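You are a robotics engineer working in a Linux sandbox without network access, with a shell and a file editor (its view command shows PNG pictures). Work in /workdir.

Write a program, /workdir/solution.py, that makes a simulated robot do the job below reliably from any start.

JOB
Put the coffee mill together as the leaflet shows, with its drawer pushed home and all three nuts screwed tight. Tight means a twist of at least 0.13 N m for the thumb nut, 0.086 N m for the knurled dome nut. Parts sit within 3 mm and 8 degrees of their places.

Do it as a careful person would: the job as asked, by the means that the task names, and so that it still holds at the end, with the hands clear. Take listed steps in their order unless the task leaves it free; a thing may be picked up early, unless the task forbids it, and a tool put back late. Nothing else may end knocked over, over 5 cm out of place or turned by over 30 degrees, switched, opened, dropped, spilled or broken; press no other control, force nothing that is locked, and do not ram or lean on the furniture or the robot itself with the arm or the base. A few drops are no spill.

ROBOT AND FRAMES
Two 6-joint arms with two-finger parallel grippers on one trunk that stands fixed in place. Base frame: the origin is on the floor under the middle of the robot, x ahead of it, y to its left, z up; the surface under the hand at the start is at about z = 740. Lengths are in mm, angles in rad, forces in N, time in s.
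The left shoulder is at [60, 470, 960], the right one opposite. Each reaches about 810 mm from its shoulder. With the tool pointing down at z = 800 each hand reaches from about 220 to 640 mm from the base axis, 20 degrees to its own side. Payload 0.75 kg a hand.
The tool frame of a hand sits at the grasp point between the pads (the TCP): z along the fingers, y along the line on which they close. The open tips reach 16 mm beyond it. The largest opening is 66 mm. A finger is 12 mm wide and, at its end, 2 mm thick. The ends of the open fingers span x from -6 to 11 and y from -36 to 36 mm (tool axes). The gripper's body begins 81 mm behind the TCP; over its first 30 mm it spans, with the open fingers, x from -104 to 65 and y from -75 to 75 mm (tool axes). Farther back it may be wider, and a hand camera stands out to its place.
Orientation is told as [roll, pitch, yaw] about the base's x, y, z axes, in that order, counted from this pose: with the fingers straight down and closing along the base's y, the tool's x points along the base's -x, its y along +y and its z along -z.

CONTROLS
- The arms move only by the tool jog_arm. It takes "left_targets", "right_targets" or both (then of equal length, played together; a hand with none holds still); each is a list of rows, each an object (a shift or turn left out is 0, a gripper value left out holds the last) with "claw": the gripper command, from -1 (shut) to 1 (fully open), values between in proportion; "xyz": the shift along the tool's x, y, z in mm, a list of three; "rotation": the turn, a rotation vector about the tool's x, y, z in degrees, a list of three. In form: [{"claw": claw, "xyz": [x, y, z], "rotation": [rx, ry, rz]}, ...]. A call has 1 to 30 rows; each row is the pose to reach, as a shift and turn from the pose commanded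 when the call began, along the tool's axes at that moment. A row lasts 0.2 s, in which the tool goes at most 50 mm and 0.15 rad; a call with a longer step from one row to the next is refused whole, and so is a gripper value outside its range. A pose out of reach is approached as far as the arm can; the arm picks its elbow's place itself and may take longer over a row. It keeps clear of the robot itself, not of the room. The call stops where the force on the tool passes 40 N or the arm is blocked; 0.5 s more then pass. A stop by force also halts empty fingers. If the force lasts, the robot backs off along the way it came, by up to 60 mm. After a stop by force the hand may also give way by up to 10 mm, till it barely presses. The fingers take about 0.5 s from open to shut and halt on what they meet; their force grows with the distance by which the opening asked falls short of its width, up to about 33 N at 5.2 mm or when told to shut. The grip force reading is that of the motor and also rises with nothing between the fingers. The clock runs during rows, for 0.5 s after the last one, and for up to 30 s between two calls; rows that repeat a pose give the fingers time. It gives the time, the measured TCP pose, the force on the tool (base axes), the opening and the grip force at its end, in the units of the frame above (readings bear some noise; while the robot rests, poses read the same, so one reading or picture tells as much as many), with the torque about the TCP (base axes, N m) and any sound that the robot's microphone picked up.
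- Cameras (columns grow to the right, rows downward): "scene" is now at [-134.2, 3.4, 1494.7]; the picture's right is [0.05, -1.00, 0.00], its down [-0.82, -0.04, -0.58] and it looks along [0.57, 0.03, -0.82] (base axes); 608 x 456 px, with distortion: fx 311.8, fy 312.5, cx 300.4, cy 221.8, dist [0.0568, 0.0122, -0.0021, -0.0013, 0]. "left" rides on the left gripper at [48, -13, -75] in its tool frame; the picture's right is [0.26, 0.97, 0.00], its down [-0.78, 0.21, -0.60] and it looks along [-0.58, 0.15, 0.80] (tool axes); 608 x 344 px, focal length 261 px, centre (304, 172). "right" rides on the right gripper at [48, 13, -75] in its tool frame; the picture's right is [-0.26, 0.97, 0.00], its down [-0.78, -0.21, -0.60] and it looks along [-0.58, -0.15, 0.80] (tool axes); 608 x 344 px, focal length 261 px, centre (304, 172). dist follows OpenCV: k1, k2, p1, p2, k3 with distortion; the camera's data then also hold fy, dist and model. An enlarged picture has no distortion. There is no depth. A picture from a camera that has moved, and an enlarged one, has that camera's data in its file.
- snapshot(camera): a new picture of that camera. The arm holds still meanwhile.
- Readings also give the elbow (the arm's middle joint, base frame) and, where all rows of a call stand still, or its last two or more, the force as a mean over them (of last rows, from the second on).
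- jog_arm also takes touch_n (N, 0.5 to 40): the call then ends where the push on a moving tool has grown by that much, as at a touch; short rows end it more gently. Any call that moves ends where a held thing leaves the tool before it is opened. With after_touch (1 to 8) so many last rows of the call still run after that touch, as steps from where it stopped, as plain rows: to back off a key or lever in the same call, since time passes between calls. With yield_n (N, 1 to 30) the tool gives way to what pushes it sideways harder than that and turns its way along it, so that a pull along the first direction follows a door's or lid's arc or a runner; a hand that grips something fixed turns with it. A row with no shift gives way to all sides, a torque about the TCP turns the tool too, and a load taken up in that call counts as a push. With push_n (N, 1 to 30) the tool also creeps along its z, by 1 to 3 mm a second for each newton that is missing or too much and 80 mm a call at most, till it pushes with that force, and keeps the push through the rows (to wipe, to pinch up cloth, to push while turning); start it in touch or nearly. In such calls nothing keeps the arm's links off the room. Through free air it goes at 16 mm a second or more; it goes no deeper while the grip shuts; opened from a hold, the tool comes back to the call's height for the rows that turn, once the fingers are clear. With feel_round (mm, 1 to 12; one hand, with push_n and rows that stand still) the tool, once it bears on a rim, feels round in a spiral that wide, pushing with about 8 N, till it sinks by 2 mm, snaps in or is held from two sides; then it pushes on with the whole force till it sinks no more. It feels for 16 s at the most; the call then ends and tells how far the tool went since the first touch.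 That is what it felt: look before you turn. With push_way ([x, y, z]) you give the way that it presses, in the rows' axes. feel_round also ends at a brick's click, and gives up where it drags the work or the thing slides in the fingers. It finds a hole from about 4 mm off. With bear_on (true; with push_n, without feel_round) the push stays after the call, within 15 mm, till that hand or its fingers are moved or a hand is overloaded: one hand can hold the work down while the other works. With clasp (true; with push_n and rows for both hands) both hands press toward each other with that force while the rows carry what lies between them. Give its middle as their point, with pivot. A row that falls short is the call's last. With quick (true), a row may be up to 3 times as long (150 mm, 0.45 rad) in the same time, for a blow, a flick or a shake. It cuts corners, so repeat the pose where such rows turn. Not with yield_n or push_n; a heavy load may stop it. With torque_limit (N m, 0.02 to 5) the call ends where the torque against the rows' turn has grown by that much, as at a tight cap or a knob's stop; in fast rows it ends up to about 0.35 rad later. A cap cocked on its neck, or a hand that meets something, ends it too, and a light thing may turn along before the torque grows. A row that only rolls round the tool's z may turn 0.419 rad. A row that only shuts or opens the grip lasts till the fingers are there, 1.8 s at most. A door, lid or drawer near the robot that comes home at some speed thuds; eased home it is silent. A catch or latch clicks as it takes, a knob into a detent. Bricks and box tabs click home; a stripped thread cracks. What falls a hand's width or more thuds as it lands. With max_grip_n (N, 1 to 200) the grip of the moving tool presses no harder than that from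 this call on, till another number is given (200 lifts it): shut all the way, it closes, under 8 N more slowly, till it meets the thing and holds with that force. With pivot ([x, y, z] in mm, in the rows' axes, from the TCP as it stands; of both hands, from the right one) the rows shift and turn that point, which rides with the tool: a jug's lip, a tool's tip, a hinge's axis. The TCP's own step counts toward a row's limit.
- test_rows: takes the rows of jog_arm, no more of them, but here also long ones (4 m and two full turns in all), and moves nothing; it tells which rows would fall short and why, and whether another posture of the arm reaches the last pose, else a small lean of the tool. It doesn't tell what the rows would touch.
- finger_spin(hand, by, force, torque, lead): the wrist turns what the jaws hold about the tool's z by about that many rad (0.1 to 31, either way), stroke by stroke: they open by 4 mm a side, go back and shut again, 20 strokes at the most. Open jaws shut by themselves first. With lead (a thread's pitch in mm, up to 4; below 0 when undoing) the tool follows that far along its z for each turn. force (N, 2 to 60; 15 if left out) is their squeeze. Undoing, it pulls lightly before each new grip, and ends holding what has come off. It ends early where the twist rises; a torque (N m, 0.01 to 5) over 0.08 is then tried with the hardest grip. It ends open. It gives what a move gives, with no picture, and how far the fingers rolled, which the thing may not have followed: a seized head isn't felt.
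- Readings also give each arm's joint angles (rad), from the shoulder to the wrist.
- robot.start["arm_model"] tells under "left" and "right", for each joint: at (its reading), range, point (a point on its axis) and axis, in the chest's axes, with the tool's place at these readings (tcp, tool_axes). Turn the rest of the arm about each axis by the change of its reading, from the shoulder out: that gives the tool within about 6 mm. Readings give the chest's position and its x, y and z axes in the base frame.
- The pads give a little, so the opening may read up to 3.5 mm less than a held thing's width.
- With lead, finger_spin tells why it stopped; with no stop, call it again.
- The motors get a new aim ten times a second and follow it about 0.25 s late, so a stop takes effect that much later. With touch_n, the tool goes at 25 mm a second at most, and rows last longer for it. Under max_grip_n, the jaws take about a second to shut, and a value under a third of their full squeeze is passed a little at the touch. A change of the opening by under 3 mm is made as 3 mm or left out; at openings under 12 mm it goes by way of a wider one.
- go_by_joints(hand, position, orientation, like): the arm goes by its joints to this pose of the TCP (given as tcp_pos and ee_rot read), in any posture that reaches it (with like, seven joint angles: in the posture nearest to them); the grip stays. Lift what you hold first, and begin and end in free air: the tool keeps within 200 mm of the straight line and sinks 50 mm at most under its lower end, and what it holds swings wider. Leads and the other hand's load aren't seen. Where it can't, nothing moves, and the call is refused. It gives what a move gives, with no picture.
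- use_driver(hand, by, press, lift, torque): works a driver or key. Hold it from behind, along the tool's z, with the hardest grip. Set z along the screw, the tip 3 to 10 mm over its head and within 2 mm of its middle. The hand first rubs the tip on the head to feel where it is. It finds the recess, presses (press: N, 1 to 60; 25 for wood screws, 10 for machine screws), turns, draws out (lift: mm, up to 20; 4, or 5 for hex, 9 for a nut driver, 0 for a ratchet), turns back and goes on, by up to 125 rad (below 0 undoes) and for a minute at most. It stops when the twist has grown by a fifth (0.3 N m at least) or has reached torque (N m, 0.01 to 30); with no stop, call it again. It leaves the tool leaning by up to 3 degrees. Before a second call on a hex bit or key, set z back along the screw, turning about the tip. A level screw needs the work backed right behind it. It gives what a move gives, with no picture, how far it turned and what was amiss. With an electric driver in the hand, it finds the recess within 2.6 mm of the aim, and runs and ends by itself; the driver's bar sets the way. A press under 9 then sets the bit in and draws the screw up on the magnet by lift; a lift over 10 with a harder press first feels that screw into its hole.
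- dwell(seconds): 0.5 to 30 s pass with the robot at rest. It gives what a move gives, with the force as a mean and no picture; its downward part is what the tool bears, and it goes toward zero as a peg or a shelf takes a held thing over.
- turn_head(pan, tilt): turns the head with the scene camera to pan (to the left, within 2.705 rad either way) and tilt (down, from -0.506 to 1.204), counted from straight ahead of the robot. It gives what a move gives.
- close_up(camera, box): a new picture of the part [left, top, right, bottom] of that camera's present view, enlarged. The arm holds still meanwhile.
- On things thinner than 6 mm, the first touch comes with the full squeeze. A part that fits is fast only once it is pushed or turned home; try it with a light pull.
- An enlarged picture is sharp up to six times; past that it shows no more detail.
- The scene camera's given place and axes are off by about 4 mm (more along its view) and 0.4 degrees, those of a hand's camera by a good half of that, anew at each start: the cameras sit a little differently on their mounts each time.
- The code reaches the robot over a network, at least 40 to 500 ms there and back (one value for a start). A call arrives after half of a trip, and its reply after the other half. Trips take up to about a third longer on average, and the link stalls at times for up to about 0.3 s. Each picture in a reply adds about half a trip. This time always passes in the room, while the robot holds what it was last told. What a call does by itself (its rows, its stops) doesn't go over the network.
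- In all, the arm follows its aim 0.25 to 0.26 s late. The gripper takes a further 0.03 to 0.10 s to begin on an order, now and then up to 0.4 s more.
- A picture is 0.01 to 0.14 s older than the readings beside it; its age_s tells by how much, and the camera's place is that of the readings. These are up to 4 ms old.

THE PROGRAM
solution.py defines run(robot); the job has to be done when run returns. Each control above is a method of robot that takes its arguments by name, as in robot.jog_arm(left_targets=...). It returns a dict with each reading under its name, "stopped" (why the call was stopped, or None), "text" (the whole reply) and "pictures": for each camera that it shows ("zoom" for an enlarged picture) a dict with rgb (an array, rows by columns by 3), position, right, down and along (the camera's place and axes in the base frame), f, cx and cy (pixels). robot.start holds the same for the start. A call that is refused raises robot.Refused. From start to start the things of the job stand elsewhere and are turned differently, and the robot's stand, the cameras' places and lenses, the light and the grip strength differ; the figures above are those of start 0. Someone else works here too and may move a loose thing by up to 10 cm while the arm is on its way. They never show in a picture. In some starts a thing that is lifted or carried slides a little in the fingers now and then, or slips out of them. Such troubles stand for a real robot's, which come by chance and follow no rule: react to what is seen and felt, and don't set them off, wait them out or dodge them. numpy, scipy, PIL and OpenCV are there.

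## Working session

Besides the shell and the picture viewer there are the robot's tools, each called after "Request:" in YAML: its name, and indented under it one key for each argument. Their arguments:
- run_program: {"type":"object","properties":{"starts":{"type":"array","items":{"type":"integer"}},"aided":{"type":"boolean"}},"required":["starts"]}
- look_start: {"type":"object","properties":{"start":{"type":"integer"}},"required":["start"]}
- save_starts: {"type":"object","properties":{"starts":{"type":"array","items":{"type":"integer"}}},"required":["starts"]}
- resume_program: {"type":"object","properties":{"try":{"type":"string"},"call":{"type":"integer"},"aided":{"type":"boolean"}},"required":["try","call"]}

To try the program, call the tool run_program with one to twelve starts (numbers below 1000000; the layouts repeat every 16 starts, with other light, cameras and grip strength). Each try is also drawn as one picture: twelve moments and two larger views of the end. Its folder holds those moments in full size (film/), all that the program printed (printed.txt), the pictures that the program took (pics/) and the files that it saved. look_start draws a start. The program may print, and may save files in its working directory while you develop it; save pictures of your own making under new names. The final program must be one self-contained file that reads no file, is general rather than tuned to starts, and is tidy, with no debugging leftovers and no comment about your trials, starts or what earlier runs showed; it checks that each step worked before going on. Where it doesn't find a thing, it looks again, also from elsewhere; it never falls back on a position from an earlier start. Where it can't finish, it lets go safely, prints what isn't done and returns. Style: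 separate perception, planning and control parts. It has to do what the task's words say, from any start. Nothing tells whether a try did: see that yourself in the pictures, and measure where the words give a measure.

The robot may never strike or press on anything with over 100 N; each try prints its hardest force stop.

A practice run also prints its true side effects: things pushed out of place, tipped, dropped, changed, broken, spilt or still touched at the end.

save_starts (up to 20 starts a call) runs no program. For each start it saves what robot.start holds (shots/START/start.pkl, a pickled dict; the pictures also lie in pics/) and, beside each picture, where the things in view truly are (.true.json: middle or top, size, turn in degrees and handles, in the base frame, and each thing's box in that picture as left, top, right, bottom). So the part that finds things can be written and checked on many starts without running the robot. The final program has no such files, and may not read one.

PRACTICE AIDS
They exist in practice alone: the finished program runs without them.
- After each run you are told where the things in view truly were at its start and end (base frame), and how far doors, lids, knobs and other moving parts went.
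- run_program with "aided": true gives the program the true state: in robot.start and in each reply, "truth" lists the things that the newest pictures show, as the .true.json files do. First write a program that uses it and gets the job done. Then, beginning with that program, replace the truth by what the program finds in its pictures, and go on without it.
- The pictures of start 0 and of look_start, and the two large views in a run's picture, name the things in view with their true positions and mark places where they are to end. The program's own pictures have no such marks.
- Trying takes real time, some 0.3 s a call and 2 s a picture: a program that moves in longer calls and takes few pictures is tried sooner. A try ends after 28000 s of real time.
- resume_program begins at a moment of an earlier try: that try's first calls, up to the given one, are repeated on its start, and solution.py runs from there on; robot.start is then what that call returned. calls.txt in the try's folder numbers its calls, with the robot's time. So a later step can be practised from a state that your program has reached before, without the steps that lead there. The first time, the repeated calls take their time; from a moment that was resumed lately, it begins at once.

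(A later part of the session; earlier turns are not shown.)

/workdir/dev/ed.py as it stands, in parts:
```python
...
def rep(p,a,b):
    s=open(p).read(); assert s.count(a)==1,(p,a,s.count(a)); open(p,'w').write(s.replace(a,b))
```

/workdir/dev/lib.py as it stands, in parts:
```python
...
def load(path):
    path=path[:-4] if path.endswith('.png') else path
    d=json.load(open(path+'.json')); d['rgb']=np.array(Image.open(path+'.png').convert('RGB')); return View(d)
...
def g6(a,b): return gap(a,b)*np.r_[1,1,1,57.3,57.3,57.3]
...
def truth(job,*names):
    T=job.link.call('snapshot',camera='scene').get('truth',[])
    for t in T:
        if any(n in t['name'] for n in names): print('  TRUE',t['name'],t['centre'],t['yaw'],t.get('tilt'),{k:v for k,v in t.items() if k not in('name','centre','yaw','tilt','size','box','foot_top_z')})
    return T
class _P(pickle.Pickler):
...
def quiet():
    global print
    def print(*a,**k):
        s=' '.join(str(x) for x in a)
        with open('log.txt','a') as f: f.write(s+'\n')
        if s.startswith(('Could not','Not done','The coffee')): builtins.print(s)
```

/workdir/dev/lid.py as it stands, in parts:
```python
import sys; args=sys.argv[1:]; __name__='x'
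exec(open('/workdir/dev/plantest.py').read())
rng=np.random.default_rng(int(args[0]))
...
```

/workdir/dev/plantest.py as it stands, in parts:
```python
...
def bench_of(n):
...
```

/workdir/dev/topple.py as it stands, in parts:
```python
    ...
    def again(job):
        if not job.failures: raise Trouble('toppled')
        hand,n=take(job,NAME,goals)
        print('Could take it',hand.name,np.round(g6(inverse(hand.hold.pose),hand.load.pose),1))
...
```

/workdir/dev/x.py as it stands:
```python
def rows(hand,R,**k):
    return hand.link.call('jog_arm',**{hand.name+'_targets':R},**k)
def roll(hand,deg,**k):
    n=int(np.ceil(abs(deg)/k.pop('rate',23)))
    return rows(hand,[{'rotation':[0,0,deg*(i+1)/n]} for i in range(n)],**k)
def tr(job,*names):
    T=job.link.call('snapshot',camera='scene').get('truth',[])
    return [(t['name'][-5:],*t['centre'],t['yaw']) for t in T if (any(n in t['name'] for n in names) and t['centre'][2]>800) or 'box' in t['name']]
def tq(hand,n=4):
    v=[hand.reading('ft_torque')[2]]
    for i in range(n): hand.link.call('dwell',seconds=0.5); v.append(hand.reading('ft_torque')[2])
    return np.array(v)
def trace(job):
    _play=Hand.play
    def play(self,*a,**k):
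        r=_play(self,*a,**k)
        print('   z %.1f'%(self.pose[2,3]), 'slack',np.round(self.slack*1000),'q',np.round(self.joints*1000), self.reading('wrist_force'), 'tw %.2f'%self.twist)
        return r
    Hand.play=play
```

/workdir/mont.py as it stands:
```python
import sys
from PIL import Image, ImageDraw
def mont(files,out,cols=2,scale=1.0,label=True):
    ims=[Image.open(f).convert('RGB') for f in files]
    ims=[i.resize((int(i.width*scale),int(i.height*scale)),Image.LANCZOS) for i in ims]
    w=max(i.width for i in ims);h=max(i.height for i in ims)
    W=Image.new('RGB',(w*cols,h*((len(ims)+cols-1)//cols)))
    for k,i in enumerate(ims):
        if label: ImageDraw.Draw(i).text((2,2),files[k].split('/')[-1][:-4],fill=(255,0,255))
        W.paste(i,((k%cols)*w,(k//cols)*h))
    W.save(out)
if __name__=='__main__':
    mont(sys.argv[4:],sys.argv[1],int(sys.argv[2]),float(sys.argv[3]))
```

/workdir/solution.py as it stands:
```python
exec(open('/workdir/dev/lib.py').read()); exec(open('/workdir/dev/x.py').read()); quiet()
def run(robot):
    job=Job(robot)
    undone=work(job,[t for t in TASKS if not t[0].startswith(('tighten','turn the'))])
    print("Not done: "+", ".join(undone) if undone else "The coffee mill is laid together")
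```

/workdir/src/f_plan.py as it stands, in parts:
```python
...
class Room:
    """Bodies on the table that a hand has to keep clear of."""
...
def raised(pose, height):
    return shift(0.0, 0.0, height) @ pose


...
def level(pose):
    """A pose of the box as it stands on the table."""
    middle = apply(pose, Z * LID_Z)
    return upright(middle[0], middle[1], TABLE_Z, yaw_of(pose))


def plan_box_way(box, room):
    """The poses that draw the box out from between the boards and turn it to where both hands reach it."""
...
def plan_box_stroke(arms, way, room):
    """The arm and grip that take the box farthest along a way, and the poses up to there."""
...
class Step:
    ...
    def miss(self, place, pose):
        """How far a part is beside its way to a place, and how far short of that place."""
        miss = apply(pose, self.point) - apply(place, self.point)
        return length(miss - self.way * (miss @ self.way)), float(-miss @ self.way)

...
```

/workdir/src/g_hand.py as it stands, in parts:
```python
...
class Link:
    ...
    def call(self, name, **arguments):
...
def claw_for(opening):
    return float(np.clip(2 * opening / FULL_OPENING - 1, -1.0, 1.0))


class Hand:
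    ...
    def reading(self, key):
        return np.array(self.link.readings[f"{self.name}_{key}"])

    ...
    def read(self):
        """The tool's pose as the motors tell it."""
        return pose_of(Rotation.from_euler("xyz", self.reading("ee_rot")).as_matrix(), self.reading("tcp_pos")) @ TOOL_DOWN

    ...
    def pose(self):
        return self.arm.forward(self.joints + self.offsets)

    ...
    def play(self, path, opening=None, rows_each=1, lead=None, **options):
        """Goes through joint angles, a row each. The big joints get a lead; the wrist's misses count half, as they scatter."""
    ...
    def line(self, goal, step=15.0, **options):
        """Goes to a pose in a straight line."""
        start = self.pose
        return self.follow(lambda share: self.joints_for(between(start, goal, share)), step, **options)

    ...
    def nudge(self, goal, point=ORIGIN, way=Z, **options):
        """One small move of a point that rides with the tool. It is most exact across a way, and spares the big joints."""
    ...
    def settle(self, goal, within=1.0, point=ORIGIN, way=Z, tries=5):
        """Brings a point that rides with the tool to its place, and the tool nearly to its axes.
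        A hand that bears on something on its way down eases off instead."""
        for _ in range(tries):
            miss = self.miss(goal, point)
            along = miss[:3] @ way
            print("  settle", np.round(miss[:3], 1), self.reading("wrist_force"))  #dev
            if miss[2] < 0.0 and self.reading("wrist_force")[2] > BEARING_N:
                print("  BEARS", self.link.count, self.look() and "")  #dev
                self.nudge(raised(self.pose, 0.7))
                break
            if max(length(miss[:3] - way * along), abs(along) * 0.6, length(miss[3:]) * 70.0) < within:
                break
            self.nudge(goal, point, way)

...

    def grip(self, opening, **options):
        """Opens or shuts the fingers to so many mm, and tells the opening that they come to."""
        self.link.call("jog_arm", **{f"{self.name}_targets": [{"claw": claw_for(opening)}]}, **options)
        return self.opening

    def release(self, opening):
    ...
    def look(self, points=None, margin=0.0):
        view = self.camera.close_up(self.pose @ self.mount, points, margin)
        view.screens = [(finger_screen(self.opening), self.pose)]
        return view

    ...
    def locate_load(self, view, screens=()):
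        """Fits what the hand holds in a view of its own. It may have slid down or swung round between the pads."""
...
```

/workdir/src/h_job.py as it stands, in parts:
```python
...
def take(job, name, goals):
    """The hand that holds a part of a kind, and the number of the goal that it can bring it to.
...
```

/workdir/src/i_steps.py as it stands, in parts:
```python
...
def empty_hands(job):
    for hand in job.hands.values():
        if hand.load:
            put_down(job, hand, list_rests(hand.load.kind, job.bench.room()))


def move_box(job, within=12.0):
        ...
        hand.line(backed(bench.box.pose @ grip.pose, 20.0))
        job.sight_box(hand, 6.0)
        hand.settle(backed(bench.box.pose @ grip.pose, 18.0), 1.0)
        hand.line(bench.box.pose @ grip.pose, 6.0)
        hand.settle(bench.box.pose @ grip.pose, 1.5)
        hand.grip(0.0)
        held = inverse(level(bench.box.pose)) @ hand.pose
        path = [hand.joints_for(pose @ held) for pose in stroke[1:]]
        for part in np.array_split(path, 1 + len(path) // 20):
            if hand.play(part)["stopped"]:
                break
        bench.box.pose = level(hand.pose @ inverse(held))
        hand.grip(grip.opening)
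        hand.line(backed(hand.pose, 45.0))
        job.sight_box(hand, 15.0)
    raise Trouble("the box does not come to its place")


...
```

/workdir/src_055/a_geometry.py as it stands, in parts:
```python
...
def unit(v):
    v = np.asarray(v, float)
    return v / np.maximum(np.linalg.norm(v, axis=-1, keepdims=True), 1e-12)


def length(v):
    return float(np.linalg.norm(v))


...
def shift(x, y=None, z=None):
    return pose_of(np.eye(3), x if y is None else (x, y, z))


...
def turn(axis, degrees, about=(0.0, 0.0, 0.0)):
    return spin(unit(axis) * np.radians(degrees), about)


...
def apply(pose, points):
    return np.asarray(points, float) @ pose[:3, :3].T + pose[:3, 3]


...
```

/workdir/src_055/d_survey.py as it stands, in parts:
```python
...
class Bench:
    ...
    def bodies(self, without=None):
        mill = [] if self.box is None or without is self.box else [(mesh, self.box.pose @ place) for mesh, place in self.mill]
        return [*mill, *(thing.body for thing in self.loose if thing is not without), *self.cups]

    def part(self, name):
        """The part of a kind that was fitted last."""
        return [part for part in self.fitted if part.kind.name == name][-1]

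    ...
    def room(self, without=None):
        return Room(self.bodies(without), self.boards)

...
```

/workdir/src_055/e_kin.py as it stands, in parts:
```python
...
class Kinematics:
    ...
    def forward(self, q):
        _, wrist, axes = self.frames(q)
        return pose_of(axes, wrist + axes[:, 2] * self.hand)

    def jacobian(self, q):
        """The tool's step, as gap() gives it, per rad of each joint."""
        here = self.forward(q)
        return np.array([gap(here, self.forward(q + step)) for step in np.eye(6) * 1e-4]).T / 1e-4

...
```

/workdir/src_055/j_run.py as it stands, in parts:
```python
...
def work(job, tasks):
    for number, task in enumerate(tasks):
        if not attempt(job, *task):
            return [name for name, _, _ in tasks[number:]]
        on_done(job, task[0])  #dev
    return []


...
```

```bash
cd /workdir && cat > dev/bear.py <<'EOF'
exec(open('/workdir/dev/lib.py').read()); exec(open('/workdir/dev/x.py').read()); quiet()
_sp=Job.sight_part
def sp(self,hand,thing,reach,spread):
    _sp(self,hand,thing,reach,spread)
    if reach<5:
        hand.offsets=hand.offsets+np.linalg.lstsq(hand.arm.jacobian(hand.joints+hand.offsets),np.r_[0,0,7.0,0,0,0],rcond=None)[0]
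        print('  FALSE HEIGHT')
def run(robot):
    job=Job(robot)
    work(job,TASKS[:2])
    Job.sight_part=sp
    for step in (STEPS[7],STEPS[4],STEPS[6]):
        try:
            hand,_=take(job,step.name,[job.bench.box.pose@p for p in step.places])
            truth(job,step.name)
            hand.locate_load(hand.look(apply(hand.carried,hand.load.kind.mesh.corners),12.0))
            hand.offsets=hand.offsets-np.linalg.lstsq(hand.arm.jacobian(hand.joints+hand.offsets),np.r_[0,0,6.0,0,0,0],rcond=None)[0]
            empty_hands(job)
        except Trouble as t:
            print('Could not',step.name,t)
    print('The coffee test is over')
EOF
cp dev/bear.py solution.py
```

```text
(no output)
```

Request:
run_program:
  starts: [91,100,104,105]
  aided: true

```text
start 91: the program ran to its end; ended at 232 s after 146 calls; force stops 1, the hardest at 44 N; side effects: none; picture: runs/057_start91/film.png
truly, at the start (base frame, mm): coffee mill box middle [566.0, 5.0, 791.0], turned 82.0 degrees; mill drawer middle [432.0, 261.0, 769.0], turned -48.0 degrees; ring burr middle [567.0, 301.0, 760.0], turned -86.0 degrees; burr spindle middle [626.0, 151.0, 804.0], turned -91.0 degrees; mill hopper middle [605.0, -205.0, 776.0], turned -90.0 degrees; mill crank middle [408.0, -300.0, 765.0], turned 55.0 degrees; thumb nut middle [534.0, -148.0, 758.0], turned 108.0 degrees; thumb nut middle [600.0, -331.0, 748.0], turned 16.0 degrees; knurled dome nut middle [546.0, -337.0, 750.0], turned 88.0 degrees; burr board middle [557.0, 198.0, 752.0], turned -91.0 degrees
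truly, at the end (base frame, mm): coffee mill box middle [291.0, -73.0, 791.0], turned 178.0 degrees; mill drawer middle [432.0, 261.0, 769.0], turned -48.0 degrees; ring burr middle [567.0, 301.0, 760.0], turned -86.0 degrees; burr spindle middle [626.0, 151.0, 804.0], turned -91.0 degrees; mill hopper middle [605.0, -206.0, 776.0], turned -90.0 degrees; mill crank middle [349.0, -362.0, 758.0], turned 14.0 degrees; thumb nut middle [278.0, -301.0, 748.0], turned -39.0 degrees; thumb nut middle [600.0, -331.0, 748.0], turned 16.0 degrees; knurled dome nut middle [318.0, -272.0, 750.0], turned 99.0 degrees; hopper board middle [545.0, -206.0, 745.0], turned -90.0 degrees
Could not bring the box within reach: the box is not where it was.
Could not bring the box within reach: the box is not where it was.
The coffee test is over

start 100: the program ran to its end; ended at 153 s after 97 calls; force stops 1, the hardest at 40 N; side effects: mill crank is still touched; picture: runs/057_start100/film.png
truly, at the start (base frame, mm): coffee mill box middle [525.0, 17.0, 791.0], turned -79.0 degrees; mill drawer middle [474.0, 335.0, 767.0], turned -109.0 degrees; ring burr middle [447.0, 147.0, 762.0], turned 16.0 degrees; burr spindle middle [620.0, 181.0, 804.0], turned -89.0 degrees; mill hopper middle [621.0, -198.0, 776.0], turned -89.0 degrees; mill crank middle [433.0, -246.0, 768.0], turned -46.0 degrees; thumb nut middle [442.0, -136.0, 758.0], turned -4.0 degrees; thumb nut middle [533.0, -209.0, 758.0], turned -153.0 degrees; knurled dome nut middle [445.0, -335.0, 750.0], turned -177.0 degrees; hopper board middle [561.0, -199.0, 745.0], turned -89.0 degrees; burr board middle [549.0, 224.0, 752.0], turned -89.0 degrees
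truly, at the end (base frame, mm): coffee mill box middle [298.0, -83.0, 791.0], turned -178.0 degrees; mill drawer middle [474.0, 335.0, 767.0], turned -109.0 degrees; ring burr middle [447.0, 147.0, 762.0], turned 16.0 degrees; burr spindle middle [620.0, 181.0, 804.0], turned -89.0 degrees; mill hopper middle [622.0, -198.0, 776.0], turned -89.0 degrees; mill crank middle [435.0, -245.0, 792.0], turned -45.0 degrees; thumb nut middle [276.0, -299.0, 748.0], turned -170.0 degrees; knurled dome nut middle [444.0, -335.0, 750.0], turned -177.0 degrees; hopper board middle [562.0, -199.0, 745.0], turned -89.0 degrees; coffee mill leaflet middle [799.0, -11.0, 873.0], turned -90.0 degrees
Could not crank there is no room to put the crank down
The coffee test is over

start 104: the program ran to its end; ended at 150 s after 99 calls; force stops 0; side effects: none; picture: runs/057_start104/film.png
truly, at the start (base frame, mm): coffee mill box middle [459.0, 16.0, 791.0], turned -114.0 degrees; mill drawer middle [536.0, 329.0, 769.0], turned -148.0 degrees; ring burr middle [570.0, 181.0, 762.0], turned -36.0 degrees; burr spindle middle [636.0, 201.0, 804.0], turned -84.0 degrees; mill hopper middle [644.0, -262.0, 776.0], turned 2.0 degrees; mill crank middle [408.0, -277.0, 765.0], turned 59.0 degrees; thumb nut middle [475.0, -126.0, 758.0], turned -129.0 degrees; thumb nut middle [521.0, -141.0, 758.0], turned -173.0 degrees; knurled dome nut middle [496.0, -332.0, 750.0], turned 156.0 degrees; burr board middle [562.0, 238.0, 752.0], turned -84.0 degrees; hopper board middle [545.0, -205.0, 745.0], turned -90.0 degrees
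truly, at the end (base frame, mm): coffee mill box middle [312.0, -76.0, 791.0], turned -178.0 degrees; mill drawer middle [536.0, 329.0, 769.0], turned -148.0 degrees; ring burr middle [570.0, 181.0, 762.0], turned -36.0 degrees; burr spindle middle [636.0, 201.0, 804.0], turned -84.0 degrees; mill hopper middle [644.0, -262.0, 776.0], turned 2.0 degrees; mill crank middle [352.0, -360.0, 758.0], turned 15.0 degrees; thumb nut middle [280.0, -299.0, 748.0], turned 82.0 degrees; thumb nut middle [521.0, -141.0, 758.0], turned -173.0 degrees; knurled dome nut middle [323.0, -267.0, 750.0], turned -68.0 degrees; hopper board middle [545.0, -205.0, 745.0], turned -90.0 degrees
The coffee test is over

start 105: the program ran to its end; ended at 173 s after 109 calls; force stops 1, the hardest at 54 N; side effects: none; picture: runs/057_start105/film.png
truly, at the start (base frame, mm): coffee mill box middle [525.0, -40.0, 791.0], turned 17.0 degrees; mill drawer middle [457.0, 220.0, 769.0], turned 3.0 degrees; ring burr middle [574.0, 216.0, 762.0], turned -49.0 degrees; burr spindle middle [625.0, 133.0, 804.0], turned -86.0 degrees; mill hopper middle [605.0, -255.0, 776.0], turned -90.0 degrees; mill crank middle [464.0, -284.0, 768.0], turned -36.0 degrees; thumb nut middle [536.0, -186.0, 758.0], turned -124.0 degrees; thumb nut middle [478.0, -168.0, 758.0], turned 136.0 degrees; knurled dome nut middle [379.0, -297.0, 750.0], turned -12.0 degrees; burr board middle [552.0, 172.0, 752.0], turned -86.0 degrees; hopper board middle [545.0, -255.0, 745.0], turned -90.0 degrees
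truly, at the end (base frame, mm): coffee mill box middle [301.0, -70.0, 791.0], turned 177.0 degrees; mill drawer middle [457.0, 220.0, 769.0], turned 3.0 degrees; ring burr middle [574.0, 216.0, 762.0], turned -49.0 degrees; burr spindle middle [625.0, 133.0, 804.0], turned -86.0 degrees; mill hopper middle [609.0, -253.0, 776.0], turned -91.0 degrees; mill crank middle [321.0, -381.0, 758.0], turned 103.0 degrees; thumb nut middle [541.0, -183.0, 758.0], turned -125.0 degrees; thumb nut middle [287.0, -300.0, 748.0], turned -29.0 degrees; knurled dome nut middle [326.0, -271.0, 750.0], turned 64.0 degrees; hopper board middle [549.0, -252.0, 745.0], turned -91.0 degrees
The coffee test is over
```

```bash
cd /workdir && for s in 91 100 104 105; do echo == $s; awk '/DONE bring/{f=1} f{print}' runs/057_start$s/log.txt | grep -v "^  \[\|^==" | cut -c1-130; done; echo; grep -n -B8 -A2 "Could not bring" runs/057_start91/log.txt | cut -c1-200
```

```text
== 91
DONE bring the box within reach t=135
  CLOSE 0.5 144 [ 547. -333.  752.] [ 547. -333.  751.] 0
PICK dome nut right 5 1.1
  FALSE HEIGHT
  settle [-0.7  0.9 -6.5] [-0.2 -0.3  1.9]
  settle [ 0.2  1.7 -3.4] [-3.5 -1.2  9.2]
  settle [-0.   1.7 -3.4] [-7.7 -1.6 12.2]
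  BEARS 81 
  opening 20.7 [-1.36 -0.89  3.12 -0.01  0.1   0.25] 31.6
  held [-3.2  -0.26  0.15  0.01  1.13 -0.19] 20.7
  TRUE knurled dome nut [547.0, -334.0, 775.0] 88.0 2 {}
  SLID [-0.34 -1.64  3.71  2.06  0.12  0.05] 0.5444633259493176 185 0.6279608201540874 189
PUT dome nut [ 320. -270.  740.] 15 0 1.0495613999775706
  put [ 0.16 -1.31  1.23 -0.08  0.14 -0.43] [-11.   -9.2  22.8]
  CLOSE 0.66 148 [ 533. -145.  758.] [ 533. -145.  758.] 0
PICK thumb nut right 15 1.3
  FALSE HEIGHT
  settle [ 1.3  0.6 -6.4] [-9.8 -7.4  2.4]
  settle [-0.2 -1.7 -1.6] [-10.1  -8.1   5.7]
  settle [-0.9 -1.4 -1.7] [-9.4 -6.9  5.9]
  settle [-1.  -1.4 -1.7] [-3.1 -0.5  5.8]
  settle [-1.2 -1.2 -1.7] [-3.4 -1.9  6.6]
  settle [-1.2 -1.2 -1.7] [-2.8 -0.3  7.2]
  opening 17.6 [ 0.87  1.79  1.64 -0.02 -0.17  0.06] 32.0
  held [ 1.29  0.04 -4.85  0.18  0.75  0.02] 17.6
  TRUE thumb nut [533.0, -151.0, 779.0] 109.0 1 {}
  TRUE thumb nut [600.0, -331.0, 748.0] 16.0 0 {}
PUT thumb nut [ 280. -300.  740.] -150 0 0.0014054826577885057
  put [ 0.23 -0.24  2.14 -0.11 -0.1  -0.65] [-3.3 -2.2 24.3]
  CLOSE 0.64 228 [ 407. -298.  767.] [ 407. -298.  766.] 12
PICK crank right 11 0.5
  FALSE HEIGHT
  settle [ 1.8 -0.1 -6.3] [1.3 1.2 4.1]
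  settle [ 1.  -0.5 -5.8] [-12.3  -3.9  22.4]
  BEARS 131 
  opening 19.9 [-1.66  2.7   3.71 -0.22  0.04  0.68] 32.0
  held [-0.94 -0.11 -3.   -0.26  1.3   4.67] 19.6
  TRUE mill crank [411.0, -301.0, 790.0] 49.0 13 {}
PUT crank [ 310. -371.  740.] 15 0 0.15427119728365107
  put [ 0.26 -0.26  4.8  -0.16 -0.02 -0.48] [-6.  -2.9 36.9]
  STOP 144 jog_arm stopped in row 1 (right hand): the force on the tool passed its limit at 44 N (the readings are from after the 
The coffee test is over
== 100
DONE bring the box within reach t=67
PICK dome nut right 0 0.0
  FALSE HEIGHT
  settle [ 0.1 -1.8 -6.6] [ 1.9 -0.2  2.7]
  settle [ 0.2 -0.5 -2.9] [-0.5 -2.  10.5]
  settle [-0.1 -0.5 -2.9] [-0.7  0.3 17. ]
  BEARS 40 
  STOP 43 jog_arm stopped in row 1 (right hand): the force on the tool passed its limit at 40 N (the readings are from after the s
  opening 21.1 [-1.22  0.87  3.09  0.14 -0.02 -0.32] 22.2
  SLID [ -0.78   3.73 -10.07  -1.26   0.58   0.09] 0.05280278684777977 199 0.12712741764399155 190
  held [-0.49 -0.03  2.99  0.2   0.1  -0.03] 27.6
  TRUE knurled dome nut [444.0, -335.0, 750.0] -177.0 0 {}
  SLID [-0.59  4.02 -9.73 -0.65  0.58  0.12] 0.049146124124426 199 0.11083238645957867 190
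PUT dome nut [ 320. -270.  740.] 135 0 0.3075140366698834
  put [-0.51 -0.46 -3.34 -0.05  0.   -0.11] [2.1 1.8 3.6]
PICK thumb nut right 0 0.6
  FALSE HEIGHT
  settle [ 1.3  0.7 -5.1] [2.5 1.3 2.7]
  settle [ 0.7  0.7 -1.9] [-8.6 -8.9  7.7]
  settle [ 0.1  0.3 -1.9] [-9.4 -9.3  7.8]
  settle [-0.2 -0.1 -1.8] [-7.5 -7.3  9.9]
  settle [-1.  -1.1 -1.8] [-2.6 -1.7 11.5]
  settle [-1.1 -1.2 -1.8] [-8.3 -7.5 12.3]
  BEARS 65 
  opening 19.0 [ 2.12  3.38  1.83  0.19 -0.49  0.14] 22.2
  held [-1.5  -0.02 -4.65  0.1   0.    0.17] 19.0
  TRUE thumb nut [442.0, -133.0, 781.0] -5.0 0 {}
  TRUE thumb nut [533.0, -209.0, 758.0] -153.0 0 {}
PUT thumb nut [ 280. -300.  740.] -165 0 1.1931672800806357
  put [ 0.8   0.6   1.3  -0.01  0.08 -0.21] [-4.5 -4.1 29.2]
PICK crank right 4 0.1
  FALSE HEIGHT
  settle [-1.7 -0.  -5.6] [ 1.3 -0.1  2.8]
  settle [ 0.5 -0.5 -0.7] [-5.2 -3.7  3.2]
  settle [ 0.2 -0.7 -0.2] [-4.1 -3.3  2.9]
  settle [-0.6 -0.9 -0.3] [-0.9 -0.1  2.2]
  settle [-0.4 -0.8 -0.2] [ 3.6  2.  -0.6]
  settle [-0.4 -0.9 -0.1] [ 1.  -1.1  1.6]
  opening 20.0 [-0.91 -1.05 -0.37 -0.45  0.36  0.2 ] 21.7
  held [ 0.56 -0.06 -7.13 -0.51  0.05 -1.3 ] 20.0
  TRUE mill crank [435.0, -246.0, 792.0] -45.0 0 {}
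PUT crank [289. 240. 740.] 0 0 inf
Could not crank there is no room to put the crank down
The coffee test is over
== 104
DONE bring the box within reach t=62
PICK dome nut right 0 0.0
  FALSE HEIGHT
  settle [-0.2 -0.6 -7. ] [ 1.1 -0.4  2.8]
  settle [ 0.7 -0.9 -3.5] [-0.9 -1.1 12.4]
  BEARS 38 
  opening 19.4 [ 1.01  1.16  3.48  0.11 -0.31 -0.21] 27.0
  held [-2.84 -0.58  1.46  0.36  1.31 -0.16] 19.4
  TRUE knurled dome nut [498.0, -332.0, 773.0] 155.0 0 {}
PUT dome nut [ 320. -270.  740.] 135 0 0.5167526677061189
  put [ 2.68  1.23  0.46  0.21 -0.47  0.03] [-5.7 -4.5 15.3]
PICK thumb nut right 5 0.8
  FALSE HEIGHT
  settle [ 2.3 -2.  -6.1] [0.2 0.6 3.4]
  settle [-1.3 -1.1 -1.5] [-6.  -4.9  4.6]
  settle [-2.3 -1.4 -1.3] [5.5 5.3 7. ]
  settle [-2.3 -1.2 -1.3] [2.4 1.7 6.4]
  settle [-2.3 -1.1 -1.3] [5.7 4.5 5.2]
  settle [-0.7  0.2 -1.7] [-1.   0.9  7.9]
  opening 18.8 [-0.28 -0.45  1.36  0.19  0.21 -0.19] 27.7
  held [ 0.88  0.05 -4.62 -0.01  0.06  0.01] 18.7
  TRUE thumb nut [476.0, -126.0, 783.0] -128.0 0 {}
  TRUE thumb nut [521.0, -141.0, 758.0] -173.0 0 {}
PUT thumb nut [ 280. -300.  740.] -150 0 0.2785421939571915
  put [-1.25 -0.85  1.   -0.27  0.2   0.12] [-5.2 -5.9 24.2]
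PICK crank right 12 0.6
  FALSE HEIGHT
  settle [-0.5 -1.4 -7.1] [0.7 0.9 3.5]
  settle [ 1.5  0.1 -6.1] [-16.2  -7.   24.8]
  BEARS 84 
  opening 19.7 [ 0.86  2.62  3.96 -0.01  0.    0.36] 26.7
  held [-1.34 -0.03 -1.34 -0.83 -1.08  3.58] 19.7
  TRUE mill crank [413.0, -278.0, 790.0] 55.0 15 {}
PUT crank [ 310. -371.  740.] 15 0 0.014444116348540004
  put [-0.39 -0.36  0.95  0.07  0.21 -0.04] [-10.   -4.3  22.8]
The coffee test is over
== 105
DONE bring the box within reach t=74
PICK dome nut right 5 0.0
  FALSE HEIGHT
  settle [ 1.2  0.6 -6.4] [1.2 1.5 2.8]
  settle [ 1.8  1.1 -2.6] [-9.3 -4.1 13.9]
  BEARS 42 
  opening 20.9 [ 0.73 -2.22  2.54 -0.11 -0.01 -0.37] 30.7
  held [ 1.32  0.14 -4.31 -0.94 -0.18  0.04] 20.9
  TRUE knurled dome nut [379.0, -298.0, 773.0] -12.0 1 {}
PUT dome nut [ 320. -270.  740.] 75 0 0.8972963161364961
  put [-0.56  0.82  2.04 -0.13  0.02  0.29] [-10.7  -8.9  24. ]
PICK thumb nut right 0 0.6
  FALSE HEIGHT
  settle [ 0.6  1.7 -8.2] [0.1 2.4 3.8]
  settle [2.5 1.2 2.8] [-5.3 -3.8  3. ]
  settle [ 0.3 -0.6 -1.5] [-1.4 -1.8  5.4]
  settle [ 0.1 -0.6 -1.4] [-4.9 -3.3  7.7]
  settle [ 0.1 -0.6 -1.4] [-4.3 -2.8  9.8]
  settle [-0.1 -0.7 -1.3] [-2.  -0.6 11.1]
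  settle [-0.1 -0.7 -1.3] [-4.  -1.1 12.2]
  BEARS 69 
  opening 18.7 [ 1.16  0.61  1.39  0.24 -0.08 -0.35] 30.6
  held [-0.31  0.11 -5.01 -0.05 -0.37 -0.03] 18.7
  TRUE thumb nut [537.0, -185.0, 758.0] -124.0 0 {}
  TRUE thumb nut [479.0, -167.0, 782.0] 136.0 0 {}
PUT thumb nut [ 280. -300.  740.] -165 0 1.078945097231733
  put [ 0.67  1.43  1.31  0.2  -0.28 -0.33] [-5.5 -2.7 23.4]
PICK crank right 2 0.0
  FALSE HEIGHT
  settle [-0.5 -1.3 -8.2] [0.9 1.6 3.1]
  settle [1.2 0.3 1.8] [-2.2 -0.5  2.5]
  settle [-2.   0.2 -3.1] [-0.1 -0.1  6.6]
  settle [-2.2 -0.  -2.9] [-0.9 -1.5 11.6]
  settle [-2.2  0.  -3. ] [-3.6 -3.6 15.7]
  BEARS 94 
  opening 19.8 [ 2.08  0.04  2.99 -0.17 -0.35  0.13] 30.7
  held [ 0.25 -0.06 -2.87  0.4   0.02 -1.96] 19.8
  TRUE mill crank [465.0, -281.0, 789.0] -33.0 0 {}
PUT crank [ 331. -420.  740.] 105 0 1.8052311194797934
  put [-1.69 -0.38  2.13 -0.04  0.3  -0.01] [-15.1  -3.3  31.2]
  STOP 107 jog_arm stopped in row 1 (right hand): the force on the tool passed its limit at 54 N (the readings are from after the 
The coffee test is over

8-  [6] box 0.77 n299 [-0.2  2.5  2.4  0.1 -0.6 -0.7]
9-  [7] box 0.79 n302 [-0.   0.3  0.3 -0.1 -0.   0.4]
10-  settle [-1.2  1.5 -1.7] [-13.7 -12.    1.1]
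11-  settle [-1.2 -0.4 -1.9] [-2.  -3.9  2. ]
12-  settle [ 0.5 -0.5  1.4] [-13.8 -10.2   0. ]
13-  settle [-0.3 -0.2 -2. ] [-9.  -7.9  1.9]
14-  STOP 27 jog_arm stopped in row 4 (right hand): the held thing left the tool; the commanded pose is now the measured one
15-  [8] box 0.11 n302 [-9.2 -7.2 -4.1 -0.5  0.5  4.2]
16:Could not bring the box within reach: the box is not where it was.
17-  TROUBLE call 31 box [568, 5, 791] y82.0 t0; drawer [432, 261, 769] y-48.0 t12; burr [567, 301, 760] y-86.0 t21; spindle [626, 151, 804] y-91.0 t0; hopper [605, -205, 776] y-90.0 t0; crank [408, -
18-== SAVED trouble31 call 31
19-  [9] box 0.38 n426 [34.4 -0.4 -2.1  0.3  0.5  0. ]
20-  [10] box 0.78 n297 [-2.3  2.6 -0.4  0.  -0.1 -1.1]
21-  [11] box 0.78 n307 [-0.3  0.2  0.4 -0.1 -0.   0.5]
22-  settle [-0.7  2.1 -1.4] [-14.1 -12.1   0.9]
23-  settle [-0.9 -0.3 -0.9] [-13.6 -12.5   1. ]
24-  settle [-0.1 -1.2 -0.7] [-14.5 -13.9   1.8]
25-  STOP 46 jog_arm stopped in row 4 (right hand): the held thing left the tool; the commanded pose is now the measured one
26-  [12] box 0.13 n299 [-7.  -6.9 -3.8 -0.4  0.5  7.1]
27:Could not bring the box within reach: the box is not where it was.
28-  TROUBLE call 50 box [561, -2, 791] y81.0 t0; drawer [432, 261, 769] y-48.0 t12; burr [567, 301, 760] y-86.0 t21; spindle [626, 151, 804] y-91.0 t0; hopper [605, -205, 776] y-90.0 t0; crank [408, 
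29-== SAVED trouble50 call 50
```

```bash
cd /workdir && sed -n 1,48p runs/057_start91/log.txt | cut -c1-150; F=runs/057_start91/fits; python3 mont.py /tmp/m.png 3 0.7 $F/007.png $F/008.png $F/011.png $F/012.png $F/015.png $F/016.png; grep -c "left the tool" runs/0[345]*_start*/log.txt | grep -v ":0"; sed -n 10,35p src/b_shapes.py
```

```text
  [1] other 0.78 n479 [-0.2 -2.5  3.7 -0.3  0.  -0.1]
  [2] other 0.74 n480 [-1.7  1.6 -0.9  0.1  0.  -0.3]
  [3] box 0.61 n445 [ 3.6  2.2 -0.9  1.8 -1.7 -0.4]
  [4] box 0.60 n467 [ 3.8 -9.  -4.7  0.3  1.1 -4.4]
  [5] box 0.70 n424 [ 0.1  0.1 -4.1  0.1  0.2  0.1]
DONE find the parts t=35
== SAVED t00 call 18
  [6] box 0.77 n299 [-0.2  2.5  2.4  0.1 -0.6 -0.7]
  [7] box 0.79 n302 [-0.   0.3  0.3 -0.1 -0.   0.4]
  settle [-1.2  1.5 -1.7] [-13.7 -12.    1.1]
  settle [-1.2 -0.4 -1.9] [-2.  -3.9  2. ]
  settle [ 0.5 -0.5  1.4] [-13.8 -10.2   0. ]
  settle [-0.3 -0.2 -2. ] [-9.  -7.9  1.9]
  STOP 27 jog_arm stopped in row 4 (right hand): the held thing left the tool; the commanded pose is now the measured one
  [8] box 0.11 n302 [-9.2 -7.2 -4.1 -0.5  0.5  4.2]
Could not bring the box within reach: the box is not where it was.
  TROUBLE call 31 box [568, 5, 791] y82.0 t0; drawer [432, 261, 769] y-48.0 t12; burr [567, 301, 760] y-86.0 t21; spindle [626, 151, 804] y-91.0 t0; h
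== SAVED trouble31 call 31
  [9] box 0.38 n426 [34.4 -0.4 -2.1  0.3  0.5  0. ]
  [10] box 0.78 n297 [-2.3  2.6 -0.4  0.  -0.1 -1.1]
  [11] box 0.78 n307 [-0.3  0.2  0.4 -0.1 -0.   0.5]
  settle [-0.7  2.1 -1.4] [-14.1 -12.1   0.9]
  settle [-0.9 -0.3 -0.9] [-13.6 -12.5   1. ]
  settle [-0.1 -1.2 -0.7] [-14.5 -13.9   1.8]
  STOP 46 jog_arm stopped in row 4 (right hand): the held thing left the tool; the commanded pose is now the measured one
  [12] box 0.13 n299 [-7.  -6.9 -3.8 -0.4  0.5  7.1]
Could not bring the box within reach: the box is not where it was.
  TROUBLE call 50 box [561, -2, 791] y81.0 t0; drawer [432, 261, 769] y-48.0 t12; burr [567, 301, 760] y-86.0 t21; spindle [626, 151, 804] y-91.0 t0; 
== SAVED trouble50 call 50
  [13] box 0.29 n423 [32.9 -7.3 -1.1  0.2 -0.4 -0.7]
  [14] box 0.65 n390 [-3.4  2.6 -1.1 -0.1  0.9 -0.8]
  [15] box 0.73 n260 [-0.5 -0.3  0.5  0.1  0.1  0.3]
  settle [-0.9  0.  -2. ] [-12.2 -10.6   1.7]
  settle [-2.1 -0.7 -1.1] [-6.8 -5.9  1.7]
  settle [-1.1 -0.8 -0.2] [-5.  -5.4  1.5]
  settle [-1.4 -1.  -0.2] [2.5 1.2 2.5]
  settle [ 0.6 -0.1  1.2] [-9.9 -9.3  0.8]
  settle [0.3 1.  1. ] [-12.6 -11.3   2.7]
  [16] box 0.70 n317 [ 2.3  0.  -0.8 -0.6 -0.3 -2.5]
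DONE bring the box within reach t=135
== SAVED t01 call 72
  CLOSE 0.5 144 [ 547. -333.  752.] [ 547. -333.  751.] 0
PICK dome nut right 5 1.1
  [17] dome nut 0.50 n138 [ 0.3 -2.1 -0.3  0.3  0.2 -0.1]
  [18] dome nut 0.45 n243 [ 0.4 -0.6  1.4  0.1 -0.6 -0.2]
  FALSE HEIGHT
  settle [-0.7  0.9 -6.5] [-0.2 -0.3  1.9]
  settle [ 0.2  1.7 -3.4] [-3.5 -1.2  9.2]
runs/035_start7/log.txt:1
runs/036_start15/log.txt:1
runs/036_start2/log.txt:1
runs/037_start26/log.txt:1
runs/037_start29/log.txt:1
runs/038_start0/log.txt:1
runs/038_start11/log.txt:1
runs/038_start2/log.txt:2
runs/038_start7/log.txt:1
runs/041_start12/log.txt:1
runs/041_start13/log.txt:1
runs/042_start12/log.txt:1
runs/043_start43/log.txt:3
runs/043_start44/log.txt:1
runs/043_start55/log.txt:1
runs/046_start7/log.txt:1
runs/047_start0/log.txt:1
runs/050_start71/log.txt:1
runs/051_start61/log.txt:1
runs/051_start71/log.txt:2
runs/054_start75/log.txt:1
runs/054_start78/log.txt:1
runs/056_start91/log.txt:1
runs/057_start91/log.txt:2
ROUND = np.arange(0.0, 360.0, 15.0)

LID_Z = 86.0
POCKET_Z = 74.0
STUD_XY = 52.0
STUD_TOP = 102.7


def box_mesh():
    """The drawer's opening faces -y."""
    angles = [30, 45, 90, 135, 150, 210, 225, 270, 315, 330]
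    lid = capped(polygon(140, 4, POCKET_Z + 0.6, angles), polygon(140, 4, LID_Z - 0.1, angles),
                 polygon(45.9, 6, LID_Z, angles), polygon(45.9, 6, POCKET_Z + 0.7, angles))
    walls = [block((-60, -29.2), (-60, 60), (9.5, 42.5)), block((29.2, 60), (-60, 60), (9.5, 42.5)),
             block((-29.2, 29.2), (30, 60), (9.5, 42.5)), block((-60, 60), (-60, 60), (42.5, POCKET_Z - 2))]
    stud = lathe([(2.8, LID_Z), (2.8, STUD_TOP - 1), (1.8, STUD_TOP)], 16)
    floor = POCKET_Z + 0.7
    washer = lathe([(16.1, floor), (16.1, floor + 0.1), (6.9, floor + 0.1), (6.9, floor)], hollow=True)
    bore = lathe([(4.6, floor), (4.6, floor + 0.1), (4.4, floor + 0.1), (4.4, floor)], hollow=True)
    return Mesh(lid, block((-70, 70), (-70, 70), (0, 9.2)), *walls, washer, bore,
                block((-25, 25), (-60.3, -60), (54.2, 66)),
                *(stud + [side * STUD_XY, side * STUD_XY, 0] for side in (1, -1)))


def drawer_mesh():
    """The knob points to -y."""
```

View /tmp/m.png

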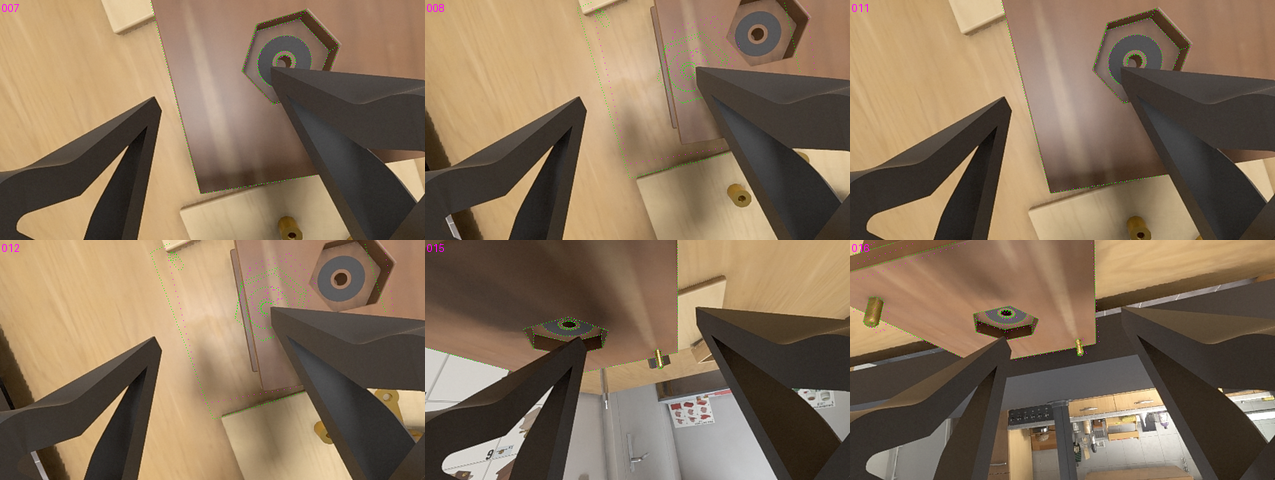

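```bash
cd /workdir && cat > /tmp/t.py <<'EOF'
__name__='x'
exec(open('/workdir/dev/plantest.py').read())
rng=np.random.default_rng(0)
names=[(s,f,l) for s in range(0,360,90) for f in (0,180) for l in LEANS]
for n in range(16):
    arms,b=bench_of(n); base=b.box.pose; out=[]
    for k in range(3):
        b.box.pose=base if k==0 else shift(*rng.normal(0,3,2),0)@base@turn(Z,rng.normal(0,1))
        s=''
        for _ in range(4):
            box=level(b.box.pose); way=plan_box_way(box,Room(b.bodies(b.box)+b.boards)); miss=gap(box,way[-1])
            if length(miss[:2])<12 and abs(np.degrees(miss[5]))<6: break
            name,grip,stroke=plan_box_stroke(arms,way,b.room(b.box))
            if name is None: s+='NONE'; break
            tool=box@grip.pose; pull=unit(stroke[1][:3,3]-stroke[0][:3,3]); out_dir=unit((apply(box,grip.point)-box[:3,3])*[1,1,0])
            s+='%s l%d along%.1f n%d/%d; '%(name[0],names[GRIPS['box'].index(grip)][2],pull@out_dir,len(stroke),len(way))
            b.box.pose=stroke[-1]
        out.append(s)
    print(n,' | '.join(out))
EOF
python3 /tmp/t.py; grep -l "Could not bring" runs/0[345]*_start*/printed.txt | while read f; do d=$(dirname $f); echo $d $(grep -B2 "Could not bring" $d/log.txt 2>/dev/null | grep -c STOP); done; python3 mont.py /tmp/m.png 4 0.5 runs/056_start91/fits/007.png runs/056_start107/fits/007.png runs/054_start75/fits/007.png runs/056_start97/fits/007.png
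```

```text
0 l l0 along1.0 n25/25;  | l l0 along1.0 n25/25;  | l l0 along1.0 n25/25; 
1 l l35 along-0.2 n28/33; r l0 along0.0 n7/7;  | l l35 along-0.2 n29/34; r l0 along0.0 n7/7;  | l l35 along-0.2 n28/33; r l0 along0.0 n7/7; 
2 l l-5 along1.0 n35/35;  | l l-5 along1.0 n35/35;  | l l-5 along1.0 n35/35; 
3 l l20 along-0.3 n27/27;  | l l20 along-0.3 n27/27;  | l l20 along-0.3 n27/27; 
4 l l30 along0.2 n29/29;  | l l30 along0.2 n29/29;  | r l-30 along-0.2 n29/29; 
5 l l15 along-0.1 n25/25;  | l l15 along-0.1 n25/25;  | l l15 along-0.1 n25/25; 
6 l l30 along-0.0 n28/28;  | l l30 along-0.0 n28/28;  | l l30 along-0.0 n28/28; 
7 r l-30 along0.9 n35/35;  | r l30 along-0.3 n35/35;  | r l30 along-0.3 n34/34; 
8 l l20 along-0.4 n21/21;  | l l20 along-0.4 n21/21;  | l l20 along-0.4 n21/21; 
9 r l-25 along1.0 n37/37;  | r l-20 along1.0 n37/37;  | r l-20 along1.0 n38/38; 
10 r l-20 along-0.1 n28/28;  | r l-20 along-0.2 n28/28;  | r l-20 along-0.0 n27/27; 
11 r l-30 along1.0 n32/32;  | r l35 along1.0 n32/32;  | r l35 along1.0 n32/32; 
12 r l-10 along0.3 n24/24;  | r l-15 along0.2 n24/24;  | r l-10 along0.3 n24/24; 
13 l l10 along0.4 n26/26;  | l l10 along0.2 n26/26;  | l l10 along0.4 n25/25; 
14 r l25 along-0.2 n24/24;  | r l25 along-0.2 n23/23;  | r l25 along-0.2 n24/24; 
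15 r l-25 along-0.2 n29/29;  | r l-25 along-0.1 n29/29;  | r l-20 along-0.2 n29/29; 
runs/041_start14 0
runs/043_start43 2
runs/053_start75 0
runs/054_start75 1
runs/057_start91 2
```

View /tmp/m.png

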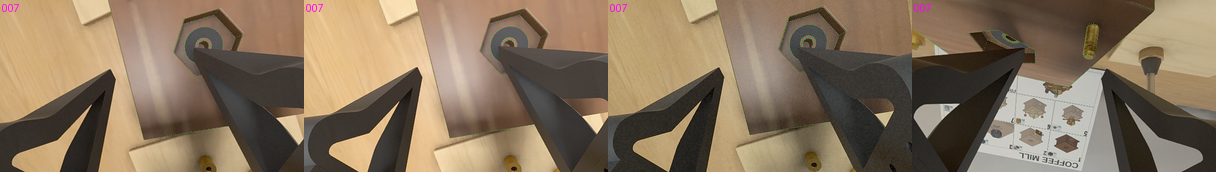

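```bash
cd /workdir && for d in runs/0[2345]*_start*; do s=${d##*start}; if [ $((s % 16)) -eq 11 ] && [ -f $d/log.txt ]; then echo "$d: $(awk '/DONE find/{f=1;next} /DONE bring/{exit} f' $d/log.txt | grep -v "settle\|SAVED\|TROUBLE" | sed 's/\[[-0-9 .]*\]$//; s/jog_arm stopped in//; s/: the held.*//; s/Could not.*/FAIL/' | tr -s ' \n' ' ' | cut -c1-330)"; fi; done; grep -n "Could not" runs/04[8]_start59/printed.txt runs/053_start75/printed.txt
```

```text
runs/035_start11:  [6] box 0.74 n285 [7] box 0.76 n300 [8] box 0.76 n305 
runs/038_start11:  [6] box 0.73 n282 [7] box 0.75 n306 [8] box 0.77 n309 [9] box 0.76 n285 [10] box 0.72 n263 [11] box 0.75 n304 [12] box 0.76 n283 [13] box 0.77 n283 [14] box 0.76 n301 
runs/041_start27:  [6] box 0.78 n277 [7] box 0.78 n301 [8] box 0.81 n296 
runs/043_start43:  [6] box 0.76 n286 [7] box 0.79 n305 STOP 26 row 5 (right hand) [8] box 0.08 n242 FAIL [9] box 0.29 n424 [10] box 0.65 n389 [11] box 0.71 n258 STOP 50 row 11 (right hand) [12] box 0.26 n341 FAIL [13] box 0.70 n417 [14] box 0.82 n282 [15] box 0.76 n317 [16] box 0.80 n291 
runs/046_start11:  [6] box 0.75 n280 [7] box 0.77 n306 [8] box 0.74 n296 
runs/047_start11:  [6] box 0.73 n285 [7] box 0.76 n297 [8] box 0.75 n306 
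runs/054_start75:  [6] box 0.78 n284 [7] box 0.78 n304 STOP 27 row 4 (right hand) [8] box 0.13 n277 FAIL [9] box 0.31 n428 [10] box 0.78 n280 [11] box 0.79 n291 [12] box 0.79 n294 
runs/056_start107:  [6] box 0.77 n270 [7] box 0.79 n285 [8] box 0.80 n292 
runs/056_start91:  [6] box 0.76 n291 [7] box 0.79 n294 [8] box 0.79 n307 
runs/057_start91:  [6] box 0.77 n299 [7] box 0.79 n302 STOP 27 row 4 (right hand) [8] box 0.11 n302 FAIL [9] box 0.38 n426 [10] box 0.78 n297 [11] box 0.78 n307 STOP 46 row 4 (right hand) [12] box 0.13 n299 FAIL [13] box 0.29 n423 [14] box 0.65 n390 [15] box 0.73 n260 [16] box 0.70 n317 
runs/048_start59/printed.txt:1:Could not put in the drawer: the drawer is not where it was.
runs/053_start75/printed.txt:1:Could not bring the box within reach: the box is not where it was.
runs/053_start75/printed.txt:2:Could not put on the first thumb nut: the thumb nut is not where it was.
```

```bash
cd /workdir && grep -n "\.grip(" src/*.py | grep "=[a-z0-9]*)" ; cat > /tmp/e.py <<'EOF'
exec(open('dev/ed.py').read())
rep('src/g_hand.py', '''                self.nudge(raised(self.pose, 0.7))
''', '''                self.line(raised(self.pose, 2.5))
''')
rep('src/g_hand.py', '''    def grip(self, opening, **options):
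        """Opens or shuts the fingers to so many mm, and tells the opening that they come to."""
        self.link.call("jog_arm", **{f"{self.name}_targets": [{"claw": claw_for(opening)}]}, **options)
        return self.opening
''', '''    def grip(self, opening):
        """Opens or shuts the fingers to so many mm, and tells the opening that they come to. Halted fingers are told again."""
        for _ in range(2):
            if not self.link.call("jog_arm", **{f"{self.name}_targets": [{"claw": claw_for(opening)}]})["stopped"]:
                break
            self.slack = np.zeros(6)
        return self.opening
''')
rep('src/i_steps.py', '''        for part in np.array_split(path, 1 + len(path) // 20):
            if hand.play(part)["stopped"]:
                break
''', '''        for part in np.array_split(path, 1 + len(path) // 10):
            if hand.play(part, rows_each=3)["stopped"]:
                print("  stopped", np.round(hand.pose[2, 3] - (level(bench.box.pose) @ held)[2, 3], 1), hand.opening)  #dev
                break
            print("  drawn", g6(hand.arm.forward(part[-1] + hand.offsets), hand.pose), hand.reading("wrist_force"), hand.opening)  #dev
''')
EOF
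python3 /tmp/e.py; cat > dev/box.py <<'EOF'
exec(open('/workdir/dev/lib.py').read()); exec(open('/workdir/dev/x.py').read()); quiet()
_sp=Job.sight_part
def sp(self,hand,thing,reach,spread):
    _sp(self,hand,thing,reach,spread)
    if reach<5:
        hand.offsets=hand.offsets+np.linalg.lstsq(hand.arm.jacobian(hand.joints+hand.offsets),np.r_[0,0,7.0,0,0,0],rcond=None)[0]
        print('  FALSE HEIGHT')
def run(robot):
    job=Job(robot)
    work(job,TASKS[:2])
    Job.sight_part=sp
    try:
        hand,_=take(job,'dome nut',[job.bench.box.pose@p for p in STEPS[7].places])
        truth(job,'dome nut')
    except Trouble as t:
        print('Could not',t)
    print('The coffee test is over')
EOF
cp dev/box.py solution.py
```

```text
(no output)
```

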